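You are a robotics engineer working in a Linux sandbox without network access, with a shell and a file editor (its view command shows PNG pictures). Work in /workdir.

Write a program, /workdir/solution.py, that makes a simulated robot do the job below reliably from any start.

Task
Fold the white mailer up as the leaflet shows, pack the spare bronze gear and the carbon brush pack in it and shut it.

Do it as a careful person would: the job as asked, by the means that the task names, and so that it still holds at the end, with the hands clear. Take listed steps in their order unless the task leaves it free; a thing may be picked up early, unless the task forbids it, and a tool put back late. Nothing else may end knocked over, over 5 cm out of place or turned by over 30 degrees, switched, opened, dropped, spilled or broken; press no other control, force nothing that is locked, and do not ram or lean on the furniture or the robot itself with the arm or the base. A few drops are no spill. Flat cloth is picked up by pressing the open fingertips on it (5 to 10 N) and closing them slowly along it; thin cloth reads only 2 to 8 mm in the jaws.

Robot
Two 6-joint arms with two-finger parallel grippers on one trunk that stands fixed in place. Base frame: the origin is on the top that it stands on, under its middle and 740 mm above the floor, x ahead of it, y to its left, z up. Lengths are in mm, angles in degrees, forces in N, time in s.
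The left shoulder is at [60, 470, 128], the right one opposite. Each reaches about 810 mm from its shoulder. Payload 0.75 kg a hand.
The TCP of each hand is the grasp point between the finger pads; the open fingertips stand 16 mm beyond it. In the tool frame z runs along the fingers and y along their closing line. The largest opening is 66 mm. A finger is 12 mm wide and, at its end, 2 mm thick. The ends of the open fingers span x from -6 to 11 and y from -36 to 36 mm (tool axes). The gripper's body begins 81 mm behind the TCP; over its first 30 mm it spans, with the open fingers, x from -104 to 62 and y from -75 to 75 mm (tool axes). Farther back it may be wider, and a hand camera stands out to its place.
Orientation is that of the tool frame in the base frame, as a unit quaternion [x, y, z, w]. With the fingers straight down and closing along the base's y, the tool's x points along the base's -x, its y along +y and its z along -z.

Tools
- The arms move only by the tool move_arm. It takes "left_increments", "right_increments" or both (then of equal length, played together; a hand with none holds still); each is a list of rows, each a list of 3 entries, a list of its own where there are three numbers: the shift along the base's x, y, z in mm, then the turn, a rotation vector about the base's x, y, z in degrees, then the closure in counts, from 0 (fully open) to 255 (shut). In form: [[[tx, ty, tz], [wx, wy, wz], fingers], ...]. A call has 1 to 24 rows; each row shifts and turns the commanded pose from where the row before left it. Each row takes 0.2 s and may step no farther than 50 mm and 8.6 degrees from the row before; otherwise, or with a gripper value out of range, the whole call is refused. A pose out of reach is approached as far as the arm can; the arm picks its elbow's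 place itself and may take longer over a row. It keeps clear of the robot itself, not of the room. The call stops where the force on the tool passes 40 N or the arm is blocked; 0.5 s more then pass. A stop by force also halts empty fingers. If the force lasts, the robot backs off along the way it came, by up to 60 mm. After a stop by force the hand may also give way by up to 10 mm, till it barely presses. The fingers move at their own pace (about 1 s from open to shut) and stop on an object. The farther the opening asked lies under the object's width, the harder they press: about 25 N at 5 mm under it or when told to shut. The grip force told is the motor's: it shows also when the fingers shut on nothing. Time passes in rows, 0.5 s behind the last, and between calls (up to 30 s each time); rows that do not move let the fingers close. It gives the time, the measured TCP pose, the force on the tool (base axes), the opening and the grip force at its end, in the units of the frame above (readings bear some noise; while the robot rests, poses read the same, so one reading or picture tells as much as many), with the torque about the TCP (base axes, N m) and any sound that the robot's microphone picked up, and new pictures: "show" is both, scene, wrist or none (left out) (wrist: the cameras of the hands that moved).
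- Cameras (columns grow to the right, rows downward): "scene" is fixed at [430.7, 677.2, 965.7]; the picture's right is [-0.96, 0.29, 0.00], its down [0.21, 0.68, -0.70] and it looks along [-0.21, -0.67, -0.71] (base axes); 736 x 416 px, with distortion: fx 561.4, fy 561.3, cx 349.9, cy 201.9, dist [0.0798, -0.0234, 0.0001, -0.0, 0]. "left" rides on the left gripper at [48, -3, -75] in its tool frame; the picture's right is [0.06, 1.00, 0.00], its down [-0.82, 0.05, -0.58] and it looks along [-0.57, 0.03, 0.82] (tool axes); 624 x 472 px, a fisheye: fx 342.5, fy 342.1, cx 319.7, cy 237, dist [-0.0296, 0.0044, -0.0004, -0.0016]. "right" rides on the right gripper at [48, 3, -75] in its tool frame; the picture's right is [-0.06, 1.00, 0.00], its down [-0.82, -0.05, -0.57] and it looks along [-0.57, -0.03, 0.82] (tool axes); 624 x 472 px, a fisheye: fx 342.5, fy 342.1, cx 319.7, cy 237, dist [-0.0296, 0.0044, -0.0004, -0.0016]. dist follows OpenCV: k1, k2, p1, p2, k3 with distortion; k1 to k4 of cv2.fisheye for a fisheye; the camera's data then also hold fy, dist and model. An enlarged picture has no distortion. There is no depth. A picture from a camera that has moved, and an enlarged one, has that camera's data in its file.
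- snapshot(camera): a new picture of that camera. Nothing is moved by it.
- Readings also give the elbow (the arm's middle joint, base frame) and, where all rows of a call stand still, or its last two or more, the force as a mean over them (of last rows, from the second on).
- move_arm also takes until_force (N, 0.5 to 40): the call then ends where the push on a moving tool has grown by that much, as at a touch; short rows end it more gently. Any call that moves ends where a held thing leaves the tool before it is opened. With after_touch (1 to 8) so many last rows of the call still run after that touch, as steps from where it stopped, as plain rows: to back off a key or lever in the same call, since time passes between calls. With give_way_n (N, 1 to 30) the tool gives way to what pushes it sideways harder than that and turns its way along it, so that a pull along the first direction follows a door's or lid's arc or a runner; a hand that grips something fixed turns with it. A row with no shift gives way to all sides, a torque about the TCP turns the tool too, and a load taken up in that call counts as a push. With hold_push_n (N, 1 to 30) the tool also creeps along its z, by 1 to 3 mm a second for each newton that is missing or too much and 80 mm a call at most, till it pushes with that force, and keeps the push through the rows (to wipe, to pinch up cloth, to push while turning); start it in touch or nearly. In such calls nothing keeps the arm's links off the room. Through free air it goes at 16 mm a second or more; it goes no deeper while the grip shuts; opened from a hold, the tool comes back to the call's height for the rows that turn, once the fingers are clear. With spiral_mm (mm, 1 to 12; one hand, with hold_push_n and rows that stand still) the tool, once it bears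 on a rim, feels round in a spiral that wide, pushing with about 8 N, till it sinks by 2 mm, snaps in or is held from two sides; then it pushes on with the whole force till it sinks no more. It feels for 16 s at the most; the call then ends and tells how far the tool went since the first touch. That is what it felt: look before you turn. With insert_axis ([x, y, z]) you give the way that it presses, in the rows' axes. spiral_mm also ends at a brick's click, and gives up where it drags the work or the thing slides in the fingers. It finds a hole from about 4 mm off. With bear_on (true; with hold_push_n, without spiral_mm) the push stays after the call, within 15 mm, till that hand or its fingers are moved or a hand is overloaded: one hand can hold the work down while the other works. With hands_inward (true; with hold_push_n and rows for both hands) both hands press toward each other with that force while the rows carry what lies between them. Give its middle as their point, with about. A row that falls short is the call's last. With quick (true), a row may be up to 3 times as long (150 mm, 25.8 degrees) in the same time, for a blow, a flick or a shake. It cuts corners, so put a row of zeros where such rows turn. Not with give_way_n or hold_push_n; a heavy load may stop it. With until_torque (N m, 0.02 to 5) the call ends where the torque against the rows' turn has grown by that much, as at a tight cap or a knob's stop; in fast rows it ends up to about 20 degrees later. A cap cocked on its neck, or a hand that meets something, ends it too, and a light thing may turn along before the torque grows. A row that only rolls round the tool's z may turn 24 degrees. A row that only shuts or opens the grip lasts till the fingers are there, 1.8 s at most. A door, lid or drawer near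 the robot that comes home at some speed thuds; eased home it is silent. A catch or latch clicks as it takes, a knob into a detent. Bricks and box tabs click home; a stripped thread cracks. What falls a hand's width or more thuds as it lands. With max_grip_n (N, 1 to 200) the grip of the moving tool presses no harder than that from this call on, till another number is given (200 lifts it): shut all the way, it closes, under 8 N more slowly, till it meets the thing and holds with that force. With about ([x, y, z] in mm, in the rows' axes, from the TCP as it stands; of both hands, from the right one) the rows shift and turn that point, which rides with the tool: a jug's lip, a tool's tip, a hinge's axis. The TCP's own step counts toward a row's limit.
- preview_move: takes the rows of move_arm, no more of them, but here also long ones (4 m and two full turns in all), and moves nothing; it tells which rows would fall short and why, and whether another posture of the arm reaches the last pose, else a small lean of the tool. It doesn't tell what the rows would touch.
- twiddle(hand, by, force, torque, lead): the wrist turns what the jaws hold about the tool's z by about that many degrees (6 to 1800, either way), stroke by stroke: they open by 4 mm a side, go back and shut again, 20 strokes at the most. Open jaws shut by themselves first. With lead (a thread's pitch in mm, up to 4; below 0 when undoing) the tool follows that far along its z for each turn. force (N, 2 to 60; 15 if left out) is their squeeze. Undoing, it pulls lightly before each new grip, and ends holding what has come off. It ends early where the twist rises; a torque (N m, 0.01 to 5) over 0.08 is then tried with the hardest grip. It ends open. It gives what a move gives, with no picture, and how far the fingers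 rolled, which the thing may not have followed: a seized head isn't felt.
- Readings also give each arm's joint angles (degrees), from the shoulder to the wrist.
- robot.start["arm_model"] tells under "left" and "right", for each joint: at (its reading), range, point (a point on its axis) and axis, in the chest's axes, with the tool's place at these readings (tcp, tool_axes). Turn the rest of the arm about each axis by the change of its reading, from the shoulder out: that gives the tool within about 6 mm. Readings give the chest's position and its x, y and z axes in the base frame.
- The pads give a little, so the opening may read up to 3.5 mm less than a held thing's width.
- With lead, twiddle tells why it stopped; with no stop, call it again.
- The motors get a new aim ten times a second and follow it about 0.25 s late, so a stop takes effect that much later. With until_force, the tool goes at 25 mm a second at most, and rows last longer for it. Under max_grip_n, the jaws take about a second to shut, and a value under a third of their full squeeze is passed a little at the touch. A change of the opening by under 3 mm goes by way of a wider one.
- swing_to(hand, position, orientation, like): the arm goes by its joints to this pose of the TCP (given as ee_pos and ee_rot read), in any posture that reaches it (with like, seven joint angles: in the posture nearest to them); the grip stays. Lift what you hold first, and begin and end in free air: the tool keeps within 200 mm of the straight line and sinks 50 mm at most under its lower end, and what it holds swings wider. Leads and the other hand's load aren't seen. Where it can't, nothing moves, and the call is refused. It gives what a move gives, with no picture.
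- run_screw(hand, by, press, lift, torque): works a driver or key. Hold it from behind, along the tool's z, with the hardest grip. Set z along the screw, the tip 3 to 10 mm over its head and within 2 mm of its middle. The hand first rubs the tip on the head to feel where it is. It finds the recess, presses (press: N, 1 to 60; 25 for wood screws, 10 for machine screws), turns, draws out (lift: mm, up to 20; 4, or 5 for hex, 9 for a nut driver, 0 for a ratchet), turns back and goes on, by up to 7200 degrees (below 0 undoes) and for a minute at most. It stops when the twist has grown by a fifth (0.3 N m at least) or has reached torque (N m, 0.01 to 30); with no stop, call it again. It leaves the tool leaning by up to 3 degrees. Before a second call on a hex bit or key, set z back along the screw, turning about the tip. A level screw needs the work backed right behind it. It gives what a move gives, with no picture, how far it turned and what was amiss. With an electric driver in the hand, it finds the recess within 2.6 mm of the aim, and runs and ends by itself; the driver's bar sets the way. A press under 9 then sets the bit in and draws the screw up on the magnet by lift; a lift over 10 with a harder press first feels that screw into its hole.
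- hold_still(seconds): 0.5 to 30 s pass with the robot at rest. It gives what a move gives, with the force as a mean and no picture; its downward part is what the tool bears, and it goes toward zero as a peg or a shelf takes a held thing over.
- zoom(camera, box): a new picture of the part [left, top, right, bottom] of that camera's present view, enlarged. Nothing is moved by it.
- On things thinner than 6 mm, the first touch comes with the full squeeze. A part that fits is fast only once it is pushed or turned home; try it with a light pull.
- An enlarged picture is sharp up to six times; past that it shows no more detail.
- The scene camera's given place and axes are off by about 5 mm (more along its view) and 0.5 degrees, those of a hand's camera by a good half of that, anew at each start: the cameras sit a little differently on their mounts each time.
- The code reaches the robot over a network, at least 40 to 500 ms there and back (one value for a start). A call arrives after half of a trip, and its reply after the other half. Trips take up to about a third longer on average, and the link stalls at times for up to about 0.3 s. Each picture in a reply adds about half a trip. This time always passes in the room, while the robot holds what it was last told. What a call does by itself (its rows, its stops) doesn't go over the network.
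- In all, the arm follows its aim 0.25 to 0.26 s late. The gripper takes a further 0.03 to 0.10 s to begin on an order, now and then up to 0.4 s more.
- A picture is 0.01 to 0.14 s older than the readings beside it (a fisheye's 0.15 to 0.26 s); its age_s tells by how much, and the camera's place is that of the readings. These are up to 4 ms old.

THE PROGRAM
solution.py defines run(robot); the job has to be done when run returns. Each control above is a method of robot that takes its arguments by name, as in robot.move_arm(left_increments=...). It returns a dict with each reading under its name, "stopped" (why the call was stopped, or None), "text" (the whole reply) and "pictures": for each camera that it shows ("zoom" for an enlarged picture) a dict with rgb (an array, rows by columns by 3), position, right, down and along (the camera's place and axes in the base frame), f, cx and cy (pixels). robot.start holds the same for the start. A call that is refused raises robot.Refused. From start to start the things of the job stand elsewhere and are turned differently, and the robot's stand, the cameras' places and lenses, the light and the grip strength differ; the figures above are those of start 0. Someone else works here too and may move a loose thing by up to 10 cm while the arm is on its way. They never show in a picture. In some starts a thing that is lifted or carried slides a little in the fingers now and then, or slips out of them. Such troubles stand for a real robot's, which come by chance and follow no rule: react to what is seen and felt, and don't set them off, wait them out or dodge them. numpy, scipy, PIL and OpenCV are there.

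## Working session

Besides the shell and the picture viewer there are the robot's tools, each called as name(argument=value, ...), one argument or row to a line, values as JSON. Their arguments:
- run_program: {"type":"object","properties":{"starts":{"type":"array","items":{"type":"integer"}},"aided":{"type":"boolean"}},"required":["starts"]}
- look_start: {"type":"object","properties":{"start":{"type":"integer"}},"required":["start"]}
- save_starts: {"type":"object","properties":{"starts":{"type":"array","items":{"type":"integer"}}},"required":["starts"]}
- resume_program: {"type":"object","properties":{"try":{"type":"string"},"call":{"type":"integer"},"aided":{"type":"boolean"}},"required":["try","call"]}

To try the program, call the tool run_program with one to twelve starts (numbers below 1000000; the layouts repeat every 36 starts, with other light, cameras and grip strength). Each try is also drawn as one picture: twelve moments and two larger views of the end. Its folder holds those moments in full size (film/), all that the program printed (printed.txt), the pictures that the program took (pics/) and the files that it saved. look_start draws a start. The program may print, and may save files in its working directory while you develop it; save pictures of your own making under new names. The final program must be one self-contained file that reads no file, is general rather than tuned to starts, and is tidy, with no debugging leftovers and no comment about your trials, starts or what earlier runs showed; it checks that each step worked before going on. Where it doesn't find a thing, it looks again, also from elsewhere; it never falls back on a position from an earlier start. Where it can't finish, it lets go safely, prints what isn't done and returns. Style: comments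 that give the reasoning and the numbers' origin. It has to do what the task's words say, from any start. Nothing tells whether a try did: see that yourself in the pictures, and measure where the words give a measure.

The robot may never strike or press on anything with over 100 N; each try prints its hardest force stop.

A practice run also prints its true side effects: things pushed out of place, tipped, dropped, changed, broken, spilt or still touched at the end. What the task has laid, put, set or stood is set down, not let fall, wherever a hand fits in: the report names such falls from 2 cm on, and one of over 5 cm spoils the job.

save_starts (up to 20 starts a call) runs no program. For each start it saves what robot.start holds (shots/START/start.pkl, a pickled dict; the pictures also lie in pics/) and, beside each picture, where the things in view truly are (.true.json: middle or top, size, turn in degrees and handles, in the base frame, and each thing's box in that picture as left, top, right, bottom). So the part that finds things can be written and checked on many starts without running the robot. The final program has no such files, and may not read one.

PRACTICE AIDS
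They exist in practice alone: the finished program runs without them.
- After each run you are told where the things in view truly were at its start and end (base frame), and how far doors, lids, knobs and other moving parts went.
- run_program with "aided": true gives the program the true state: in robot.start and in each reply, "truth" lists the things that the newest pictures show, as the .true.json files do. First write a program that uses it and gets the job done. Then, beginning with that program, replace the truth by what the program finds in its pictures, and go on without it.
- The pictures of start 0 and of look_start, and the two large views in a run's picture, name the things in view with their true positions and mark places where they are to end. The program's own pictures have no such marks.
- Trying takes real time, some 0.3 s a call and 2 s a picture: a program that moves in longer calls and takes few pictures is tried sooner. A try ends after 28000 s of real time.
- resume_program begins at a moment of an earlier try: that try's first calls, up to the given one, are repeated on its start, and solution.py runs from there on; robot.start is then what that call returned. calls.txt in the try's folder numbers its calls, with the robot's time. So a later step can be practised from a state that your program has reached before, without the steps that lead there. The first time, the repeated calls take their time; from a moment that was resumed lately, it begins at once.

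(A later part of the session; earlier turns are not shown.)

```bash
cd /workdir; cat src/30_arm.py src/50_rig.py src/60_moves.py src/62_looking.py src/65_items.py
```

```text
# ---------------------------------------------------------------- the arms
JOINTS = [0, 1, 3, 4, 5, 6]                 # of the seven readings; the third joint is fixed
TIP = np.array([2.5, 0.0, 14.5])            # middle of the fingertips in the tool frame, pads pressed in
# Measured on slow to-and-fro moves: a joint trails its command by its dead band, and sags with its load.
DEAD_BAND = np.radians([0.2, 0.2, 0.43, 0.2, 0.22, 0.22])
BAND_GROWTH = np.radians([0.0, 0.1, 0.0, 0.0, 0.0, 0.0])          # per N m
SAG = np.radians([0.0, -0.14, -0.14, -0.7, -0.1, 0.0])          # per N m
STIFFNESS = np.array([43, 265, 227, 25, 45, 15])               # N m per radian
# An arm's calibration: joint zero errors (6), bending per N m at joints 2 to 5 (4), camera mount (3 + 3).
ARM_MEAN = np.r_[np.zeros(6), np.radians([0, -0.3, 0.1, 0.3]), np.zeros(6)]
ARM_SPREAD = np.r_[np.radians([1, 1.5, 1.5, 2.5, 2, 2.5]), np.radians([.08, .12, .4, .3]), [2.5] * 3,
                   np.radians([.25] * 3)]
JOINT_PLAY = np.radians([0.07, 0.07, 0.1, 0.15, 0.15, 0.15])    # what the calibration leaves unexplained


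class Arm:
    """Kinematics of one arm, with what is known of its errors and of its commanded pose."""

    def __init__(self, start, hand):
        model = start['arm_model'][hand]
        chest = np.array(start['chest position'], float)
        self.hand = hand
        self.at = np.radians(np.array(model['at'])[JOINTS])
        self.limits = np.radians(np.array(model['range'])[JOINTS])
        self.points = np.array(model['point'])[JOINTS] + chest
        self.axes = np.array([unit(a) for a in np.array(model['axis'])[JOINTS]])
        self.tcp = np.array(model['tcp']) + chest
        self.tool = Rotation.from_matrix(np.array(model['tool_axes']).T).as_matrix()
        self.calibration = ARM_MEAN.copy()
        self.read(start)
        self.command = self.forward(self.q + SAG * self.load(self.q))[:2]
        self.aim = self.q.copy()            # joint angles last asked for
        self.side = np.zeros(6)             # which edge of its dead band each joint stands on
        self.grip = self.trimmed = self.miss = 0

    def read(self, reply):
        # The pose is told more finely than the joint angles, so the angles are refined from it.
        q = np.radians(np.array(reply[self.hand + '_joint angles'])[JOINTS])
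        p = np.array(reply[self.hand + '_ee_pos'], float)
        R = Rotation.from_quat(reply[self.hand + '_ee_rot']).as_matrix()
        p0, R0, J = self.forward(q)[:3]
        J = J * np.array([1, 1, 1, 150, 150, 150])[:, None]
        self.q = q + np.linalg.solve(J.T @ J + 2500 * np.eye(6), J.T @ np.r_[p - p0, 150 * log_rot(R @ R0.T)])
        self.reading = (p, R)
        self.width = reply[self.hand + '_width']
        self.force = np.array(reply[self.hand + '_force'], float)

    def forward(self, q):
        """TCP, tool axes, Jacobian, joint axes and joint points at these angles."""
        R, t, axes, points = np.eye(3), np.zeros(3), np.empty((6, 3)), np.empty((6, 3))
        for i in range(6):
            axes[i], points[i] = R @ self.axes[i], R @ self.points[i] + t
            R = R @ turn(self.axes[i], q[i] - self.at[i])
            t = points[i] - R @ self.points[i]
        p = R @ self.tcp + t
        return p, R @ self.tool, np.vstack([np.cross(axes, p - points).T, axes.T]), axes, points

    def load(self, q):
        """Gravity torque on each joint (N m), from rough link masses."""
        p, R, _, axes, at = self.forward(q)
        mass = np.array([0, 0.8, 0.32, 0.41, 0.12, 0.6])
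        centre = np.array([at[0], .3 * at[1] + .7 * at[2], .5 * (at[2] + at[3]), .3 * at[3] + .7 * at[4], at[5],
                           p + R @ [-15, 0, -85]])
        beyond = np.cumsum(mass[::-1])[::-1]
        lever = np.cumsum((mass[:, None] * centre)[::-1], 0)[::-1] - beyond[:, None] * at
        return -9.81e-3 * (lever[:, 1] * axes[:, 0] - lever[:, 0] * axes[:, 1])

    def error(self, q, calibration=None):
        """True joint angles less the motors' readings."""
        c = self.calibration if calibration is None else calibration
        return c[:6] + np.r_[0, c[6:10], 0] * self.load(q)

    def pose(self, q=None):
        """True place of the fingertips' middle and true tool axes."""
        q = self.q if q is None else q
        p, R = self.forward(q + self.error(q))[:2]
        return p + R @ TIP, R

    def solve(self, tip, R, q):
        """Motor angles near q that truly put the fingertips there; None where out of reach."""
        p, error = tip - R @ TIP, self.error(q)
        q = q.copy()
        for i in range(40):
            p0, R0, J = self.forward(q + error)[:3]
            J = J * np.array([1, 1, 1, 200, 200, 200])[:, None]
            miss = np.r_[p - p0, 200 * log_rot(R @ R0.T)]
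            if i > 1 and np.abs(miss).max() < 0.05:
                inside = np.all(q > self.limits[:, 0] + .02) and np.all(q < self.limits[:, 1] - .02)
                return q if inside else None
            step = np.linalg.solve(J.T @ J + 4 * np.eye(6), J.T @ miss)
            q += step * min(1.0, 0.3 / (np.abs(step).max() + 1e-12))
            if i % 4 == 0:
                error = self.error(q)
        return None

    def posture(self, tip, R, wrist):
        """Motor angles for a pose with the wrist bent down (+1) or up (-1), whatever the present ones."""
        toward = tip - 200 * R[:, 2] - self.points[0]
        for roll in (0, 1.5, -1.5):
            for twist in (0, 1.5, -1.5):
                q = self.solve(tip, R, np.array([np.arctan2(toward[1], toward[0]), .2, 2, roll, wrist, twist]))
                if q is not None and q[4] * wrist > 0:
                    return q
        return None

    def give(self, q, force):
        """How far the joints must be sent beyond q for the fingertips to push with that force."""
        _, R, J = self.forward(q)[:3]
        return (J[:3] + np.cross(J[3:].T, R @ TIP).T).T @ force * 1e-3 / STIFFNESS

    def lead(self, q):
        load = self.load(q)
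        return (DEAD_BAND + BAND_GROWTH * np.abs(load)) * self.side + SAG * load

    def row(self, q, grip):
        """The row of move_arm that brings the motors to q: the command leads by the dead band and the sag."""
        self.side = np.clip(self.side + (q - self.aim) / np.radians(0.08), -1, 1)
        self.aim, self.grip = q, grip
        p, R = self.forward(q + self.lead(q))[:2]
        shift, twist = p - self.command[0], np.degrees(log_rot(R @ self.command[1].T))
        share = min(1.0, 49.5 / (np.linalg.norm(shift) + 1e-9), 8.5 / (np.linalg.norm(twist) + 1e-9))
        self.command = (self.command[0] + share * shift, exp_rot(share * np.radians(twist)) @ self.command[1])
        return [(share * shift).tolist(), (share * twist).tolist(), int(round(grip))]

    def restart(self, hanging):
        """After a stop. A hand that rests on nothing has sagged below its new command by the time it is read."""
        self.command = self.forward(self.q + SAG * self.load(self.q))[:2] if hanging else self.reading
        self.aim, self.side, self.trimmed = self.q.copy(), np.zeros(6), 0

    def trim(self, gain):
        """In free air the readings tell where the command lies; it is never told."""
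        p, R = self.forward(self.q + self.lead(self.q))[:2]
        p0, R0 = self.command
        miss, self.miss = self.miss, p - p0
        if self.trimmed > 2 and np.linalg.norm(self.miss) > 5 and np.linalg.norm(self.miss - miss) > 3:
            return                          # it has met something, unless the same miss comes again
        self.trimmed += 1
        self.command = (p0 + gain * (p - p0), exp_rot(gain * log_rot(R @ R0.T)) @ R0)
        self.aim = self.q.copy()


# ---------------------------------------------------------------- moving
OPEN, SHUT = 0, 255


class Trouble(Exception):
    """A step can't be done or didn't work."""


class Aim:
    """A point of a hand's path: fingertips' middle, tool axes, closure (None: as before), push (N)."""

    def __init__(self, tip, R, grip=None, force=(0, 0, 0)):
        self.tip, self.R, self.grip, self.force = np.array(tip, float), R, grip, np.array(force, float)

    def moved(self, M, origin):
        return Aim(origin + M @ self.tip, M @ self.R, self.grip, M @ self.force)

    def toward(self, other, t):
        return Aim(self.tip + t * (other.tip - self.tip), exp_rot(t * log_rot(other.R @ self.R.T)) @ self.R,
                   other.grip, self.force + t * (other.force - self.force))


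class Rig:
    """Moves the hands along paths given in the mailer's frame, and takes pictures into the tracker."""
    carrying = settled = False
    clicks = 0
    witnesses = ()                          # the cameras that agreed at the last look
    edge = None                             # the x at which the table ends

    def __init__(self, robot):
        self.robot, self.reply = robot, robot.start
        self.arms = {hand: Arm(robot.start, hand) for hand in HANDS}
        self.tracker = Tracker(self.arms)
        self.places = {}                    # where the loose parts were last seen: name -> x, y, yaw
        self.bent = set()                   # those of the lid's creases that have been bent
        self.goal = {hand: Aim(*arm.pose(), OPEN) for hand, arm in self.arms.items()}     # base frame

    def call(self, tool, **arguments):
        self.reply = getattr(self.robot, tool)(**arguments)
        self.settled = tool != 'move_arm'
        self.clicks += sum('click' in line for line in self.reply['text'].split('\n') if line.startswith('heard'))
        if 'left_ee_pos' in self.reply:
            for arm in self.arms.values():
                arm.read(self.reply)
        debug_call(self, tool)  # DEV
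        return self.reply

    def local(self, hand):
        """Where a hand truly is, in the mailer's frame."""
        (M, origin), (tip, R) = self.tracker.frame(), self.arms[hand].pose()
        return M.T @ (tip - origin), M.T @ R

    def lag(self, hand):
        """How far a hand has stayed behind its aim, in the mailer's axes."""
        return self.tracker.frame()[0].T @ (self.goal[hand].tip - self.arms[hand].pose()[0])

    def move(self, step=30.0, touch=(), frame=None, options=None, **paths):
        """left, right: an Aim or a list of them, passed together. step is the longest shift of a row.

        touch names the hands that may end up pressing on something without having been told to push.
        """
        M, origin = frame or self.tracker.frame()
        paths = {hand: path if isinstance(path, list) else [path] for hand, path in paths.items()}
        plan, at = {hand: [] for hand in paths}, {hand: self.goal[hand] for hand in paths}
        count = max(map(len, paths.values()))
        for i in range(count):
            ends, rows = {}, 1.0
            for hand, path in paths.items():
                end = ends[hand] = path[min(i, len(path) - 1)].moved(M, origin)
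                end.grip = at[hand].grip if end.grip is None else end.grip
                rows = max(rows, np.linalg.norm(end.tip - at[hand].tip) / step,
                           np.linalg.norm(end.force - at[hand].force) / 4,
                           np.degrees(np.linalg.norm(log_rot(end.R @ at[hand].R.T))) / min(7.0, 0.7 * step))
            rows = int(np.ceil(rows - 1e-6))
            shares = list(np.arange(1, rows + 1) / rows)
            if i == count - 1 and step > 12 and rows > 1:
                shares[-1:] = [1 - 0.3 / rows, 1.0]                 # ease out, or the joints overshoot
            for hand in paths:
                plan[hand] += [at[hand].toward(ends[hand], t) for t in shares]
            at = ends
        for hand, steps in plan.items():
            arm = self.arms[hand]
            q = arm.aim
            for i, aim in enumerate(steps):
                q = arm.solve(aim.tip, aim.R, q)
                if q is None:
                    raise Trouble(f'the {hand} hand cannot reach {np.round(aim.tip)}')
                steps[i] = (q + arm.give(q, aim.force), aim.grip)
        self.play(plan, at, touch, options)

    def play(self, plan, ends, touch=(), options=None):
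        """Send joint paths as rows. A stop on the way is Trouble: it also takes the load off a holding hand."""
        first, stops, count = 0, 0, len(next(iter(plan.values())))
        while first < count:
            rows = {hand + '_increments': [self.arms[hand].row(*s) for s in steps[first:first + 24]]
                    for hand, steps in plan.items()}
            reply = self.call('move_arm', **rows, **(options or {}))
            why = reply['stopped'] or ''
            if 'held thing' in why and not self.carrying:
                # Card that gives way between the jaws looks like a lost load to the robot: go on from that row.
                first += int(re.search(r'stopped in row (\d+)', reply['text']).group(1))
                for hand, arm in self.arms.items():
                    plan.setdefault(hand, [(arm.aim, arm.grip)] * count)
                    arm.restart(hanging=not self.goal[hand].force.any())
                stops += 1
                first = min(first, count - 1) if stops < 4 else first
            elif why or any('out of reach' in key for key in reply):
                for hand, arm in self.arms.items():     # a stop sets the commands to where the hands are
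                    if hand in plan or why:
                        arm.restart(hanging='force' not in why)
                        self.goal[hand] = Aim(*arm.pose(), arm.grip)
                debug_move(self, plan)  # DEV
                raise Trouble(why or 'a pose was out of reach')
            else:
                first += 24
        for hand in ends:
            self.goal[hand] = ends[hand]
            if hand not in touch and not ends[hand].force.any():
                self.arms[hand].trim(0.6)
        debug_move(self, plan)  # DEV

    def grip(self, hand, closure, newton=200, rows=1):
        """Move the jaws alone; returns the opening."""
        self.arms[hand].grip = self.goal[hand].grip = closure
        self.call('move_arm', max_grip_n=newton, **{hand + '_increments': [[[0] * 3, [0] * 3, closure]] * rows})
        debug_move(self, [hand])  # DEV
        return self.arms[hand].width

    def ease(self, hand):
        """Stop pressing without moving: the command goes to where the joints stand."""
        arm = self.arms[hand]
        arm.aim, arm.side = arm.q.copy(), np.zeros(6)
        self.goal[hand] = Aim(*arm.pose(), arm.grip)
        self.call('move_arm', **{hand + '_increments': [arm.row(arm.q, arm.grip)]})
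        debug_move(self, [hand])  # DEV

    def picture(self, source):
        if not self.settled:
            self.call('hold_still', seconds=0.7)        # right after a move, pictures lag behind the readings
        cam = Camera(self.call('snapshot', camera=source)['pictures'][source])
        if source != 'scene':
            cam.q = self.arms[source].q.copy()
        debug_picture(self, cam, source)  # DEV
< truncated lines 287-412 >
... finger's pad.
    """
    beside = lower_finger(flap.point(0, -8) + 14 * EZ, steep)
    rig.move(**{hand: beside})
    rig.tracker.may_have_slid(2, 1)
    locate(rig, hand, share=.5)
    for out in (3, 4, 2, 5, 3):
        if flap.gap(rig) < 8:
            catch_edge(rig, hand, flap, steep, out)
            arc = flap.sweep(steep, (7, 0), strut=4) + flap.sweep(steep, *[(a, 0) for a in range(12, 62, 7)], strut=7)
            end = 85 if flap.behind else 61         # shared among three creases, a small bend springs back entirely
            arc += flap.sweep(steep, *[(a, 0) for a in range(69, end + 1, 8)], strut=4)
            rig.move(step=8, touch=[hand], **{hand: arc})
            rig.move(step=16, **{hand: flap.path(steep, *[(a, -14) for a in range(end - 15, 15, -25)]) + [beside]})
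            flap.look(rig, hand)
        if flap.gap(rig) < 8:
            continue
        rig.move(step=14, **{hand: flap.path(shallow, (5, -9))})
        rig.move(step=7, touch=[hand], **{hand: flap.path(shallow, (4, 0), (5, 7)) + flap.sweep(shallow, (14, 8), (24, 8), (32, 8))})
        if rig.lag(hand) @ flap.inward < 5:         # a fingertip that has met the cut edge stays some 9 mm behind
            return
        rig.move(step=16, **{hand: flap.path(shallow, (25, -14)) + [beside]})
        flap.look(rig, hand)
    raise Trouble('a flap could not be lifted off the table')


def by_finger(point, R, opening, toward):
    """The aim that puts one fingertip at a point: the one that lies toward that direction."""
    return Aim(point - opening / 2 * R[:, 1] * np.sign(R[:, 1] @ toward), R, closure(opening))


# ---------------------------------------------------------------- looking about
def search(rig, cam, source, yaws):
    """Look for the mailer all over a picture; what was known stays if it isn't found there."""
    tracker = rig.tracker
    known = tracker.state()
    tracker.put(*search_mailer(tracker, cam, source, yaws)[1], 14, 2.5)
    if tracker.update(cam, source):
        return True
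    tracker.accept(*known)
    return False


def any_angle(name, low, high, step=20):
    return [{name: angle} for angle in range(low, high + 1, step)]


def read_creases(tracker, cams, doubts, share):
    """Take pictures in, after trying which of each doubt's guesses they bear out best. Returns the cameras that agree."""
    for guesses in doubts:
        known, merits = tracker.state(), []
        guesses = [{name: tracker.angles()[name] for name in guesses[0]}] + guesses
        for guess in guesses:
            tracker.expect(7, **guess)
            fits = [tracker.match(cam, source) for source, cam in cams.items()]
            merits.append(sum(1.5 * agree - 0.5 * in_view for agree, in_view, _, _ in fits))
            tracker.accept(*known)
        merits[0] += 4                      # a crease that is out of sight stays as expected
        tracker.expect(7, **guesses[np.argmax(merits)])
        log('   doubt', *guesses[0], [int(g[k]) for g in guesses for k in list(g)[:1]], np.round(np.array(merits) - max(merits)).astype(int))  # DEV
    return [source for source, cam in cams.items() if tracker.update(cam, source, share)]


def locate(rig, *sources, doubts=(), share=.6):
    """Bring the mailer's place and creases up to date. It may have slid far, or someone may have moved it."""
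    tracker, cams = rig.tracker, {source: rig.picture(source) for source in sources}
    known = tracker.state()
    debug_state(rig)  # DEV
    rig.witnesses = read_creases(tracker, cams, doubts, share)
    for source in ('scene', *sources):
        if rig.witnesses:
            return
        cam, finds = cams.get(source) or rig.picture(source), []
        for guess in [{}] + (doubts[0] if doubts else []):
            tracker.accept(*known)
            tracker.expect(7, **guess)
            finds.append((*search_mailer(tracker, cam, source, tracker.x[2] + np.radians(np.arange(-45, 46, 3)), 130), guess))
        _, place, guess = max(finds, key=lambda find: find[0])
        tracker.accept(*known)
        tracker.expect(7, **guess)
        tracker.put(*place, 8, 2.5)
        tracker.update(cam, source, 0.4)
        rig.witnesses = read_creases(tracker, cams, doubts, share - .1)
    if not rig.witnesses:
        tracker.accept(*known)
        raise Trouble('the mailer is not to be seen')


def overlooking(hand, x=220, y=265):
    """High over the hand's own side of the table, with its camera looking straight down (base frame)."""
    return Aim((x, SIDE[hand] * y, 235), pointing(spin(EY, 25) @ EZ, -EX), OPEN)


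def note_parts(rig, cam, source):
    """Remember the parts that a picture shows well. The scene camera is far off, so its word only fills gaps."""
    for name, (place, score) in spot_parts(rig.tracker, cam, source).items():
        if name not in rig.places if source == 'scene' else score > .7:
            rig.places[name] = place


def find_blank(rig):
    """Find the flat blank with the arms drawn aside; where that fails, look from other places."""
    yaws = np.radians(np.arange(0, 360, 3.0))
    for x, y in ((220, 265), (300, 400), (200, 150)):
        rig.move(frame=BASE, **{hand: overlooking(hand, x, y) for hand in HANDS})
        if any(search(rig, rig.picture(source), source, yaws) for source in ('scene', *HANDS)):
            return
    raise Trouble('the mailer is not to be seen')


def find_table_edge(rig):
    for x, y in ((250, 265), (320, 400)):
        rig.move(frame=BASE, **{hand: overlooking(hand, x, y) for hand in HANDS})
        cams = {hand: rig.picture(hand) for hand in HANDS}
        note_parts(rig, cams['right'], 'right')
        rig.edge = table_edge(rig.tracker, cams)
        if rig.edge:
            return
    raise Trouble("the table's edge is not to be seen")


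def squared_up(rig):
    """The mailer's frame, turned square to the robot and kept off the mast: for poses that only look."""
    x, y = rig.tracker.x[:2]
    return turn(EZ, np.pi / 2), np.array([max(x, 185), min(y, 100), 0])


def calibrate(rig):
    """The readings are off by degrees. Views of the blank from postures like those of the work show by how much."""
    frame = squared_up(rig)
    for i, (u, v, z, lean, toward, camera) in enumerate(((135, 10, 150, 0, 0, 0), (120, -20, 110, 25, 0, 70), (130, 20, 100, 30, 0, -70),
                                                         (125, -60, 90, 25, -45, 0), (160, 0, 70, 25, 0, 0))):
        rig.move(frame=frame, **{hand: Aim((u * s, v, z), leaning(hand, lean, toward, camera), OPEN) for hand, s in SIDE.items()})
        for hand in HANDS:
            cam = rig.picture(hand)
            if i in (0, 4):
                rig.tracker.see_fingers(cam, hand)
            rig.tracker.update(cam, hand)
    for h in HANDS:  # DEV
        c = rig.arms[h].calibration; log(h, np.degrees(c[:10]), c[10:13], np.degrees(c[13:]))  # DEV


# ---------------------------------------------------------------- the gear and the brush pack
# The hand's outermost points, from the fingertips' middle: cameras, rail, fingers, wrist (tool axes).
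HAND_POINTS = np.array([(62, 0, -85), (-118, 0, -90), (-118, 0, -150), (0, 76, -87), (0, -76, -87), (0, 55, -45), (0, -55, -45),
                        (0, 38, -5), (0, -38, -5), (0, 0, -200)], float)
GRIP_HEIGHT, CARRY_HEIGHT = 6.0, 32.0       # of the fingertips; carried low, a part that slips has no way to fall
PARKING = ((250, -335), (165, -320), (255, -425), (60, -300), (-10, -300))      # beside the work, before the right arm


def gripping(across):
    """Tool axes for a thing on the table, closing along this direction. Leaning 12 degrees away from the small
    camera keeps that camera off the standing lid."""
    across = unit(across)
    return spin(across, 12) @ tool_axes(-EZ, across)


def mailer_points(tracker, x=None):
    M, origin = tracker.frame(x)
    return np.vstack([np.c_[CUT_EDGES[name][::3, :2], np.zeros(len(CUT_EDGES[name][::3]))] @ (M @ R).T + M @ t + origin
                      for name, (R, t) in panel_poses(tracker.angles(x)).items()])


def room(rig, part, tip, R):
    """How far the open right hand stays from the mast, the leaflet, its own arm's foot, the mailer and the other part."""
    p = tip + HAND_POINTS @ R.T
    card = mailer_points(rig.tracker)
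    gaps = [np.hypot(p[:, 0], p[:, 1]) - np.where(p[:, 2] < 70, 50, 30),
            np.maximum(p[:, 0] + 45 + .4 * p[:, 2], np.abs(p[:, 1]) - 260),
            np.linalg.norm((p - rig.arms['right'].points[0])[:, :2], axis=1) - 75,
            np.linalg.norm(p[:, None] - card[card[:, 2] > 10], axis=2).ravel()]
    gaps += [np.linalg.norm(p - flat(place, 8), axis=1) - 28 for name, place in rig.places.items() if name != part.name]
    return np.concatenate(gaps).min()


def heading(rig, aim):
    """The way the right hand's camera points, counted from the way to its shoulder; the wrist can't pass 175."""
    to_shoulder = rig.arms['right'].points[0] - aim.tip
    return np.angle((aim.R[:2, 0] @ [1, 1j]) / (to_shoulder[:2] @ [1, 1j]))


def travel(rig, aim, step=30.0):
    """Take the upright right hand to an aim of the base frame, turning the way round that its wrist allows."""
    now, middle = rig.goal['right'], rig.goal['right'].toward(aim, .5)
    middle.R = turn(EZ, (heading(rig, now) + heading(rig, aim)) / 2 - heading(rig, middle)) @ middle.R
    rig.move(step, frame=BASE, right=[middle, aim])


def best_grip(rig, part, tip, ways):
    """Of these closing directions, the tool axes with the most room and the least twist of the wrist."""
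    def merit(R):
        twist = abs(np.degrees(heading(rig, Aim(tip, R))))
        if twist > 158 or rig.arms['right'].posture(tip, R, 1) is None:
            return -1e3
        return min(room(rig, part, tip, R), 25) - twist / 30
    return max((gripping(compass(way)) for way in ways), key=merit)


def seek(rig, part):
    """Look for a part from above, from more than one place: the fingers hide some of each view."""
    rig.places.pop(part.name, None)
    lift(rig, 235, 'right')
    for x, y in ((220, 265), (130, 220), (290, 330), (290, 120)):
        travel(rig, overlooking('right', x, y))
        note_parts(rig, rig.picture('right'), 'right')
        if part.name in rig.places:
            return
    note_parts(rig, rig.picture('scene'), 'scene')
    if part.name not in rig.places:
        raise Trouble(f'the {part.name} is not to be seen')


def pick(rig, part, lengthwise=False):
    """Take a part up. It is looked at again from just above, as someone may have moved it meanwhile."""
    for _ in range(8):
        if part.name not in rig.places:
            seek(rig, part)
        place = rig.places.pop(part.name)
        tip, yaw, width = flat(place, GRIP_HEIGHT), np.degrees(place[2]), part.width
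        R = best_grip(rig, part, tip, (yaw + 90, yaw - 90) if part is PACK else range(0, 360, 20))
        if part is PACK and lengthwise:
            other = best_grip(rig, part, tip, (yaw, yaw + 180))
            if room(rig, part, tip, R) < min(8, room(rig, part, tip, other)):
                R, width = other, 51
        travel(rig, Aim(flat(place, 75), R, OPEN))
        note_parts(rig, rig.picture('right'), 'right')
        seen = rig.places.get(part.name)
        if seen is None or np.linalg.norm((seen - place)[:2]) > 15 or abs(np.sin(seen[2] - place[2])) > .3:
            continue
        R = turn(EZ, np.arctan(np.tan(seen[2] - place[2]))) @ R
        rig.move(frame=BASE, right=Aim(flat(seen, 32), R))
        del rig.places[part.name]
        rig.move(frame=BASE, step=8, right=Aim(flat(seen, GRIP_HEIGHT), R))
        if abs(rig.grip('right', SHUT) - width) < 6:
            rig.carrying = width
            rig.move(frame=BASE, step=12, right=Aim(flat(seen, CARRY_HEIGHT), R))
            return
        rig.grip('right', OPEN)
        lift(rig, 75, 'right')
    raise Trouble(f'the {part.name} could not be picked up')


def holds(rig):
    return abs(rig.arms['right'].width - rig.carrying) < 8


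def set_down(rig, part, height, opening):
    """Lower what the right hand carries until it stands on something at this height, and let go."""
    if not holds(rig):
        raise Trouble(f'the {part.name} has slipped out of the fingers')
    goal = rig.goal['right']
    rig.move(frame=BASE, step=15, right=Aim(flat(goal.tip, height + GRIP_HEIGHT + 10), goal.R))
    rig.move(frame=BASE, step=4, touch=HANDS, right=Aim(flat(goal.tip, height + GRIP_HEIGHT - 1), goal.R))
    rig.carrying = False
    rig.grip('right', closure(opening))


def clear_away(rig, places):
    """Put the parts aside that lie where the blank will pass, on its way through these places (x, y, yaw)."""
    x, swept = rig.tracker.x.copy(), []
    for a, b in zip([x[PLACE].copy()] + places, places):
        for t in np.linspace(0, 1, 6):
            x[PLACE] = a + t * (np.array(b) - a)
            swept.append(mailer_points(rig.tracker, x)[:, :2])

    def in_the_way(place):          # 30 mm for the part, 40 for a slanting finger; the hand must later turn clear of the lid
        return np.linalg.norm(np.vstack(swept) - place[:2], axis=1).min() < 70 or place[1] > -260

    for part in PARTS:
        if part.name not in rig.places:
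            seek(rig, part)
    for part in PARTS * 3:
        if part.name not in rig.places:
            seek(rig, part)
        if not in_the_way(rig.places[part.name]):
            continue
        pick(rig, part, lengthwise=True)
        spot = next(np.array(p, float) for p in PARKING if not in_the_way(p)
                    and all(np.linalg.norm(other[:2] - p) > 80 for other in rig.places.values()))
        R = best_grip(rig, part, flat(spot, GRIP_HEIGHT), range(0, 360, 20))
        travel(rig, Aim(flat(spot, CARRY_HEIGHT), R), 22)
        yaw = (np.arctan2(R[1, 1], R[0, 1]) + np.pi / 2 * (rig.carrying < 44)) * (part is PACK)
        set_down(rig, part, 0, 66)
        rig.places[part.name] = np.array([*spot, yaw])
        lift(rig, 75, 'right')


def in_box(rig, part):
    if part.name not in rig.places:
        return False
    M, origin = rig.tracker.frame()
    return np.all(np.abs(M.T @ (flat(rig.places[part.name]) - origin)) < (70, 45, 1))


def pack(rig, part):
    """Set a part down in its half of the box."""
    R, beside = gripping(EX), (-235, -25)
    fetch_box(rig)
    rig.move(left=Aim((215, -20, 95), leaning('left', 25, 0, 45)), right=Aim(flat(beside, 100), R))
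    pick(rig, part)
    travel(rig, Aim(flat(beside, CARRY_HEIGHT), R).moved(*rig.tracker.frame()), 22)
    rig.move(step=22, right=[Aim(point, R) for point in ((-170, -25, 60), (-125, -25, 92), (-60, -25, 92), (part.berth, -2, 90))])
    set_down(rig, part, CARD, part.width + 9)
    lift(rig, 92, 'right')


def look_for_parts(rig, doubts=()):
    """See what lies in the box, from just above it."""
    rig.move(right=Aim((0, -25, 100), gripping(EX), OPEN))
    note_parts(rig, rig.picture('right'), 'right')
    rig.move(right=Aim((-150, -25, 100), gripping(EX)))
    rig.tracker.may_have_slid(2, 1)
    look_in(rig, doubts)
```

```bash
cd /workdir; python3 dev/sum.py 084 | cut -c1-220; for s in 232; do grep -n "NOTE\|checkpoint" runs/084_start$s/log.txt | cut -c1-200; done
```

```text
084_start216 [making_ro c52 ] [front_wal c78 front=75 fe-=-9 fe+=-9] [back_wall c132 back=145 be-=-6 be+=-6 flap=-5] [right_ear c157 back=67 front=59 be-=84 fe-=88] [left_ears c177 front=75 be+=81 fe+=88] STOP210:40 STOP
084_start217 [making_ro c45 ] [front_wal c79 front=77 fe-=-12 fe+=-12] [back_wall c133 back=145 be-=-6 be+=-6] [right_ear c158 back=68 front=63 be-=86 fe-=89] [left_ears c178 front=77 be+=84 fe+=89] <<181 NOTE the right 
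084_start219 [making_ro c45 ] [front_wal c79 front=74 fe-=-9 fe+=-9] [back_wall c141 back=146 be-=-7 be+=-7] [right_ear c166 back=69 front=59 be-=84 fe-=88] [left_ears c194 front=74 be+=83 fe+=88] <<197 NOTE the right si
084_start224 [making_ro c37 ] [front_wal c71 front=76 fe-=-10 fe+=-10] [back_wall c134 back=145 be-=-6 be+=-6] [right_ear c159 back=69 front=61 be-=87 fe-=88] [left_ears c179 front=76 be+=84 fe+=89] click@222 B230 [right
084_start227 [making_ro c69 ] [front_wal c103 front=77 fe-=-11 fe+=-11] [back_wall c157 back=145 be-=-8 be+=-8] [right_ear c182 back=70 front=63 be-=88 fe-=90] [left_ears c202 front=77 be+=84 fe+=90] <<205 NOTE the right
084_start230 [making_ro c33 ] [front_wal c67 front=76 fe-=-9 fe+=-9] [back_wall c122 back=146 be-=-7 be+=-7] [right_ear c147 back=69 front=60 be-=86 fe-=88] [left_ears c167 front=76 be+=83 fe+=89] h201 h203 [right_sid c2
084_start232 [making_ro c64 ] STOP66:40 STOP67:40 [front_wal c78 ] [front_wal c113 front=75 fe-=-9 fe+=-9] [back_wall c167 back=145 be-=-6 be+=-6] [right_ear c192 back=67 front=62 be-=84 fe-=88] [left_ears c212 front=75 
084_start235 [making_ro c64 ] [front_wal c90 front=78 fe-=-14 fe+=-14] [back_wall c144 back=145 be-=-8 be+=-8] [right_ear c169 back=70 front=65 be-=86 fe-=90] [left_ears c189 front=78 be+=85 fe+=90] click@227 [right_sid 
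084_start236 [making_ro c64 ] [front_wal c98 front=74 fe-=-9 fe+=-9] [back_wall c152 back=145 be-=-6 be+=-6] [right_ear c177 back=71 front=60 be-=84 fe-=88] [right_ear c191 fe-=68] [right_ear c204 fe-=92] [left_ears c224
084_start242 [making_ro c64 ] [front_wal c98 front=76 fe-=-12 fe+=-12] [back_wall c160 back=145 be-=-7 be+=-7] [right_ear c185 back=69 front=61 be-=87 fe-=89] [left_ears c205 front=77 be+=86 fe+=90] h239 h241 [right_sid 
084_start246 [making_ro c57 ] [front_wal c91 front=77 fe-=-14 fe+=-14] [back_wall c145 back=80 be-=-7 be+=-7] [right_ear c170 back=70 front=67 be-=88 fe-=88] [left_ears c190 front=78 be+=84 fe+=89] STOP223:40 STOP224:40 
084_start251 [making_ro c37 ] [front_wal c63 front=76 fe-=-11 fe+=-11] [back_wall c126 back=145 be-=-7 w-=-5 be+=-7] [right_ear c151 back=71 front=61 be-=87 fe-=89] [left_ears c171 front=77 be+=88 fe+=89] click@208 [righ
59:== checkpoint making_room call 64 86s M(189,172) y128 
64:NOTE the front wall stopped in row 5 (left hand): the force on the tool passed its limit at 40 N (the readings are from after the stop); the commanded pose is now the measured one
76:== checkpoint front_wall call 78 107s M(197,158) y125 
91:== checkpoint F call 95 134s M(271,-19) y89 
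108:== checkpoint front_wall call 113 168s M(269,-20) y88 front=75 fe-=-9 fe+=-9
116:== checkpoint B call 121 179s M(303,2) y89 front=74 fe-=-9 fe+=-9
134:== checkpoint bw call 139 206s M(303,3) y89 front=74 fe-=-9 w-=50 fe+=-9
148:== checkpoint bv call 152 239s M(303,7) y91 back=40 front=74 fe-=-9 fe+=-9
153:== checkpoint bu call 158 255s M(303,7) y91 back=135 front=74 fe-=-9 fe+=-9
165:== checkpoint back_wall call 167 272s M(308,7) y92 back=145 front=74 be-=-6 fe-=-9 be+=-6 fe+=-9
194:== checkpoint right_ears call 192 323s M(220,5) y89 back=67 front=62 be-=84 fe-=88 be+=-6 fe+=-9
219:== checkpoint left_ears call 212 372s M(220,5) y89 back=67 front=75 be-=84 fe-=87 be+=84 fe+=88
239:== checkpoint gr call 232 417s M(220,5) y88 back=77 front=92 be-=90 fe-=90 i-=4 o-=90 t-=13 be+=84 fe+=85
252:== checkpoint hr call 239 424s M(221,5) y88 back=77 front=92 be-=84 fe-=88 i-=-41 o-=50 t-=123 be+=84 fe+=85
260:== checkpoint or call 246 437s M(221,5) y88 back=78 front=91 be-=89 fe-=89 i-=60 o-=88 t-=77 be+=83 fe+=85
263:== checkpoint pr call 248 439s M(222,4) y88 back=78 front=90 be-=89 fe-=89 i-=83 o-=89 t-=75 be+=80 fe+=84
279:== checkpoint right_side_wall call 263 459s M(228,2) y89 back=81 front=88 be-=90 fe-=89 i-=100 o-=90 t-=80 be+=65 fe+=84
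299:== checkpoint gl call 283 494s M(241,-9) y80 back=84 front=88 be-=91 fe-=91 i-=85 o-=91 t-=94 be+=68 fe+=84 i+=-11 o+=24 t+=90
308:== checkpoint hl call 288 499s M(225,-7) y89 back=84 front=88 be-=89 fe-=89 i-=85 o-=90 t-=94 be+=78 fe+=84 i+=-5 o+=41 t+=92
316:== checkpoint ol call 295 512s M(229,-10) y86 back=85 front=88 be-=91 fe-=90 i-=85 o-=90 t-=95 be+=99 fe+=99 i+=-12 o+=38 t+=128
319:NOTE the left side wall stopped in row 2 (left hand): the force on the tool passed its limit at 40 N (the readings are from after the stop); the commanded pose is now the measured one
333:== checkpoint left_side_wall call 307 529s M(229,-32) y84 back=85 front=86 be-=89 fe-=89 i-=85 o-=90 t-=94 be+=84 fe+=70 o+=20 t+=71
351:== checkpoint ol call 325 567s M(222,-5) y85 back=85 front=85 be-=91 fe-=91 i-=84 o-=90 t-=95 be+=152 fe+=152 i+=-10 o+=48 t+=127
353:== checkpoint pl call 326 568s M(222,-5) y85 back=85 front=85 be-=91 fe-=91 i-=85 o-=90 t-=95 be+=117 fe+=148 i+=7 o+=11 t+=156
373:== checkpoint left_side_wall call 343 591s M(222,-4) y85 back=85 front=85 be-=89 fe-=89 i-=84 o-=90 t-=95 be+=114 fe+=114 i+=23 o+=6 t+=155
382:== checkpoint ol call 351 611s M(222,-4) y85 back=85 front=85 be-=89 fe-=89 i-=84 o-=90 t-=95 be+=114 fe+=114 i+=22 o+=6 t+=155
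384:== checkpoint pl call 352 612s M(222,-4) y85 back=85 front=85 be-=89 fe-=89 i-=84 o-=90 t-=95 be+=114 fe+=114 i+=22 o+=6 t+=155
404:== checkpoint left_side_wall call 369 634s M(222,-5) y84 back=85 front=85 be-=89 fe-=89 i-=84 o-=90 t-=95 be+=100 fe+=100 i+=47 o+=3 t+=135
```

```bash
cd /workdir; sed -n 132,149p src/50_rig.py; sed -n 1,112p src/60_moves.py; cat dev/debug.py dev/common.py
```

```text
        """Stop pressing without moving: the command goes to where the joints stand."""
        arm = self.arms[hand]
        arm.aim, arm.side = arm.q.copy(), np.zeros(6)
        self.goal[hand] = Aim(*arm.pose(), arm.grip)
        self.call('move_arm', **{hand + '_increments': [arm.row(arm.q, arm.grip)]})
        debug_move(self, [hand])  # DEV

    def picture(self, source):
        if not self.settled:
            self.call('hold_still', seconds=0.7)        # right after a move, pictures lag behind the readings
        cam = Camera(self.call('snapshot', camera=source)['pictures'][source])
        if source != 'scene':
            cam.q = self.arms[source].q.copy()
        debug_picture(self, cam, source)  # DEV
        return cam

    def look(self, *sources, share=0.6):
        return [self.tracker.update(self.picture(source), source, share) for source in sources]


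# ---------------------------------------------------------------- ways to handle card
def flat(point, z=0.0):
    return np.array([point[0], point[1], z], float)


SIDE = {'left': 1, 'right': -1}             # the end of the mailer (sign of u) that each hand works at
SIGN = {'left': '+', 'right': '-'}
OTHER = {'left': 'right', 'right': 'left'}
BASE = np.eye(3), np.zeros(3)


def compass(degrees):
    return np.array([cosd(degrees), sind(degrees), 0.0])


def pointing(back, camera):
    """Tool axes with the wrist in the direction back from the fingertips, and the hand's camera on that side."""
    return tool_axes(-unit(back), np.cross(-unit(back), camera))


def leaning(hand, lean, toward, camera):
    """Tool axes by compass directions: 0 is outward at the hand's own end of the mailer, 90 is toward the lid."""
    mirror = np.array([SIDE[hand], 1, 1])
    return pointing(mirror * (sind(lean) * compass(toward) + cosd(lean) * EZ), mirror * compass(camera))


def closure(opening):
    return 255 * (1 - opening / 66)


def on_panel(name, point, **angles):
    """Where a point of the flat blank lies at these crease angles."""
    R, t = panel_poses(angles)[name]
    return R @ np.asarray(point, float) + t


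def finger_offset(R, opening=66.0):
    """From the fingertips' middle to the lowest point of the lower fingertip's pad."""
    return -opening / 2 * np.sign(R[2, 1]) * R[:, 1] - 5.5 * np.clip(R[2, 0] / .15, -1, 1) * R[:, 0]


def lower_finger(point, R, force=(0, 0, 0)):
    """The aim that puts the lower of the open fingertips at a point."""
    return Aim(np.asarray(point, float) - finger_offset(R), R, OPEN, force)


def pressing(point, R, newton, grip=SHUT):
    """The aims that bring the fingertips down on card that lies on the table: over it, near it, pressing."""
    low = CARD + 5 * abs(R[2, 0])           # a tilted fingertip meets the card with its corner
    return [Aim(flat(point, low + up), R, grip, -force * EZ) for up, force in ((15, 0), (2, 0), (0, newton))]


def hold_down(rig, hand, point, R, newton=10.0, grip=SHUT):
    over, *down = pressing(point, R, newton, grip)
    rig.move(**{hand: over})
    rig.move(step=5, **{hand: down})


def lift(rig, height, *hands):
    """Take the load off these hands, then raise their fingertips straight up to this height."""
    goals = {hand: rig.goal[hand] for hand in hands}
    rig.move(frame=BASE, **{hand: [Aim(g.tip + EZ, g.R), Aim(flat(g.tip, max(height, g.tip[2] + 2)), g.R)]
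                            for hand, g in goals.items()})


def bending(angle):
    """The springy part of a first bend (degrees); the rest of it stays in the crease."""
    return min(angle, 6.3 + 0.45 * angle)


class Flap:
    """A flap that lies on the table, and the fingertip's places about its crease."""

    def __init__(self, name, edge, inward, radius, stiffness, behind=()):
        self.name, self.edge, self.inward, self.behind = name, flat(edge), flat(inward), behind
        self.radius, self.stiffness = radius, stiffness         # mm from the crease; N mm per degree
        self.crease = self.edge + radius * self.inward

    def gap(self, rig):
        """How high the edge stands, as far as is known."""
        return on_panel(self.name, self.edge, **rig.tracker.angles())[2]

    def look(self, rig, hand):
        """See what bend the flap has kept. The creases behind its own may have taken some of it."""
        guesses = ((0, 0, 0), (2, 15, 0), (3, 13, 10), (3, 3, 22), (8, 10, 30)) if self.behind else ((0,), (15,), (30,))
        rig.tracker.may_have_slid(1, .3)
        read_creases(rig.tracker, {hand: rig.picture(hand)}, [[dict(zip((*self.behind, self.name), g)) for g in guesses]], .4)

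    def point(self, angle, past):
        """A point at this angle about the crease, so many mm past the flap's edge."""
        return self.crease + (self.radius - past) * (sind(angle) * EZ - cosd(angle) * self.inward)

    def path(self, R, *places):
        return [lower_finger(self.point(angle, past), R) for angle, past in places]

    def sweep(self, R, *places, strut=0.0):
        """The same with the push that the crease asks for, and one of strut newtons toward the crease."""
        return [lower_finger(self.point(a, past), R, self.stiffness * bending(a) / (self.radius - past)
                             * (cosd(a) * EZ + sind(a) * self.inward)
                             + strut * (cosd(a) * self.inward - sind(a) * EZ)) for a, past in places]


def catch_edge(rig, hand, flap, R, out):
    """Bring the outer of the open fingers to bear on a flat flap's cut edge, and lift that edge a little.

    The fingertip is set on the table and strained toward the edge. As the load comes off, it slides up to the edge.
    """
    rig.move(**{hand: lower_finger(flap.point(0, -out) + 8 * EZ, R)})
    flap.crease[2] = 0
    rig.move(step=4, touch=[hand], **{hand: [lower_finger(flap.point(0, -out) + z * EZ, R) for z in (3, 1, -1.5)]})


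# ---------------------------------------------------------------- DEV harness
import pickle, os, traceback, time
T0 = time.time()
np.set_printoptions(precision=1, suppress=True, linewidth=170)
DBG = dict(calls=0, truth={}, fresh=set(), n=0)
def log(*a):
    with open('log.txt', 'a') as f: print(*a, file=f)
SHORT = {'front wall': 'front', 'back wall': 'back', 'lid': 'lid', 'tuck flap': 'flap'}
for _k, _s in (('right', '+'), ('left', '-')):
    SHORT.update({_k + ' front ear': 'front ear' + _s, _k + ' back ear': 'back ear' + _s, _k + ' outer wall': 'outer' + _s,
                  _k + ' wall top': 'top' + _s, _k + ' inner wall': 'inner' + _s, _k + ' lid wing': 'wing' + _s})
def abbr(n): return n.replace('front ear', 'fe').replace('back ear', 'be').replace('outer', 'o').replace('inner', 'i').replace('top', 't').replace('wing', 'w')
def debug_call(rig, tool):
    DBG['calls'] += 1; DBG['clock'] = rig.reply.get('clock', DBG.get('clock'))
    DBG['fresh'] = set()
    for t in rig.reply.get('truth', []):
        DBG['truth'][t['name']] = t; DBG['fresh'].add(t['name'])
    for l in rig.reply['text'].split('\n'):
        if not l.startswith(('clock', 'left_', 'right_', 'chest', 'left joints', 'right joints', 'stops so far')) and 'times; it has' not in l and l.strip() not in ('', 'taken') and not l.startswith('taken'):
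            log('   !', l[:200])
def truth_line():
    o = []
    for n in DBG['truth']:
        t = DBG['truth'][n]
        if n not in DBG['fresh']: continue
        if n == 'white mailer':
            m = f"M({t['centre'][0]:.0f},{t['centre'][1]:.0f},{t['centre'][2]:.0f}) y{t['yaw']:.0f} t{t['tilt']}"
            if m != DBG.get('m'): DBG['m'] = m; o.insert(0, m)
        elif 'now' in t and abs(t['now'] - DBG.setdefault('told', {}).get(n, 0)) > .9: DBG['told'][n] = t['now']; o.append(f"{abbr(SHORT[n[13:]])}={t['now']:.0f}")
    return ' '.join(o)
def debug_move(rig, paths):
    M, c = rig.tracker.frame(); o = f"#{DBG['calls']} {DBG['clock']:.0f}s/{time.time() - T0:.0f}"
    for h in paths:
        a = rig.arms[h]
        o += f" {h[0].upper()}{rig.local(h)[0]} e{M.T @ (a.pose()[0] - rig.goal[h].tip)} F{np.round(M.T @ a.force).astype(int)}" + (f" w{a.width}" if 0.3 < a.width < 65 else '') + (f' q{np.degrees(a.q[3:]).astype(int)}' if a.q[4] < .3 else '')
    log(o, '|', truth_line())
    with open('rec.pkl', 'ab') as f:
        pickle.dump({h: (a.q, a.command, a.force, a.side, DBG['calls']) for h, a in rig.arms.items() if h in paths}, f)
def debug_match(tr, cam, source, agree, in_view, good, x):
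    sd = np.sqrt(np.diag(tr.P))
    log(f"#{DBG['calls']} match {source} {agree}/{in_view} {'ok' if good else 'BAD'} ({x[0]:.1f},{x[1]:.1f}) y{np.degrees(x[2]):.1f} sd{sd[:2]}",
        ' '.join(f'{abbr(n)}={a:.0f}~{s:.0f}' for n, a, s in zip(HINGES, x[CREASES], sd[CREASES]) if abs(a) > 3), '|', truth_line())
    im = cv2.resize(cam.rgb[:, :, ::-1], None, fx=1, fy=1)
    px = tr.linearise(cam, source, np.r_[x, np.zeros(6)] if source != 'scene' else x)[0]
    for p in px: cv2.circle(im, (int(p[0] * 16), int(p[1] * 16)), 14, (0, 0, 255), -1, cv2.LINE_AA, 4)
    cv2.imwrite(f"m{DBG['calls']:03d}_{source}.jpg", im)
def debug_picture(rig, cam, source):
    if source != 'scene': np.save(f"q{DBG['calls']:03d}.npy", cam.q)
def debug_state(rig):
    pickle.dump(rig.tracker.state(), open(f"x{DBG['calls']:03d}.pkl", 'wb'))
def checkpoint(rig, name):
    if len(name) > 3: see(rig, 'zoom', w=130)
    r, rep = rig.robot, rig.reply; rig.robot = rig.reply = None
    st = dict(rig.__dict__); st['arms'] = {h: a.__dict__ for h, a in rig.arms.items()}; st['goal'] = {h: (g.tip, g.R, g.grip, g.force) for h, g in rig.goal.items()}; st['tracker'] = {k: v for k, v in rig.tracker.__dict__.items() if k != 'arms'}
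    pickle.dump((st, DBG), open(f'ck_{name}.pkl', 'wb')); rig.robot, rig.reply = r, rep
    T = DBG['truth']; m = T.get('white mailer')
    state = ' '.join(f"{abbr(SHORT[n[13:]])}={t['now']:.0f}" for n, t in sorted(T.items()) if abs(t.get('now', 0)) > 2.5)
    log(f"== checkpoint {name} call {DBG['calls']} {DBG['clock']:.0f}s", f"M({m['centre'][0]:.0f},{m['centre'][1]:.0f}) y{m['yaw']:.0f}" if m else '', state)
def restore(robot, path):
    st, d = pickle.load(open(path, 'rb')); DBG.update(d); DBG['told'] = {}; DBG['m'] = ''
    rig = Rig.__new__(Rig); rig.__dict__.update(st); rig.robot, rig.reply = robot, robot.start
    rig.goal = {h: Aim(*(g if len(g) > 2 else (*g, 0))) for h, g in st['goal'].items()}
    rig.arms = {}
    for h in HANDS:
        a = rig.arms[h] = Arm.__new__(Arm); a.__dict__.update(st['arms'][h])
    rig.tracker = Tracker.__new__(Tracker); rig.tracker.__dict__.update(st['tracker']); rig.tracker.arms = rig.arms
    return rig
def truth_place(rig, mm=1., deg=.5):
    t = DBG['truth']['white mailer']; rig.tracker.put(t['centre'][0], t['centre'][1], np.radians(t['yaw']), mm, deg)
def see(rig, *src, w=170, at=(0, 30, 30)):
    """pictures for me: zoom on the mailer, hand cameras"""
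    for s in src or ('zoom',):
        if s == 'zoom':
            if 'scene' not in DBG: DBG['scene'] = rig.call('snapshot', camera='scene')['pictures']['scene']
            c = Camera(DBG['scene']); M, o = rig.tracker.frame(); P = o + M @ np.array(at, float)
            x, y = c.project(P); r = w * 1.5 * c.f[0] / np.linalg.norm(P - c.p)
            rig.call('zoom', camera='scene', box=[int(max(0, x - r)), int(max(0, y - r * .565)), int(min(736, x + r)), int(min(416, y + r * .565))])
        else: rig.call('snapshot', camera=s)
        log(f"#{DBG['calls']} see {s} |", truth_line())
def guarded(f):
    def run(robot):
        for t in robot.start.get('truth', []): DBG['truth'][t['name']] = t
        try: f(robot)
        except Exception: log(traceback.format_exc()[-900:]); print('EXC')
    return run
def now(n): return DBG['truth'].get('white mailer ' + n, {'now': None})['now']
def A(n): return now(n) or 0
def sync(rig, spread=2):
    rig.tracker.expect(spread, **{SHORT[n[13:]]: t['now'] for n, t in DBG['truth'].items() if 'now' in t and n[13:] in SHORT})
```

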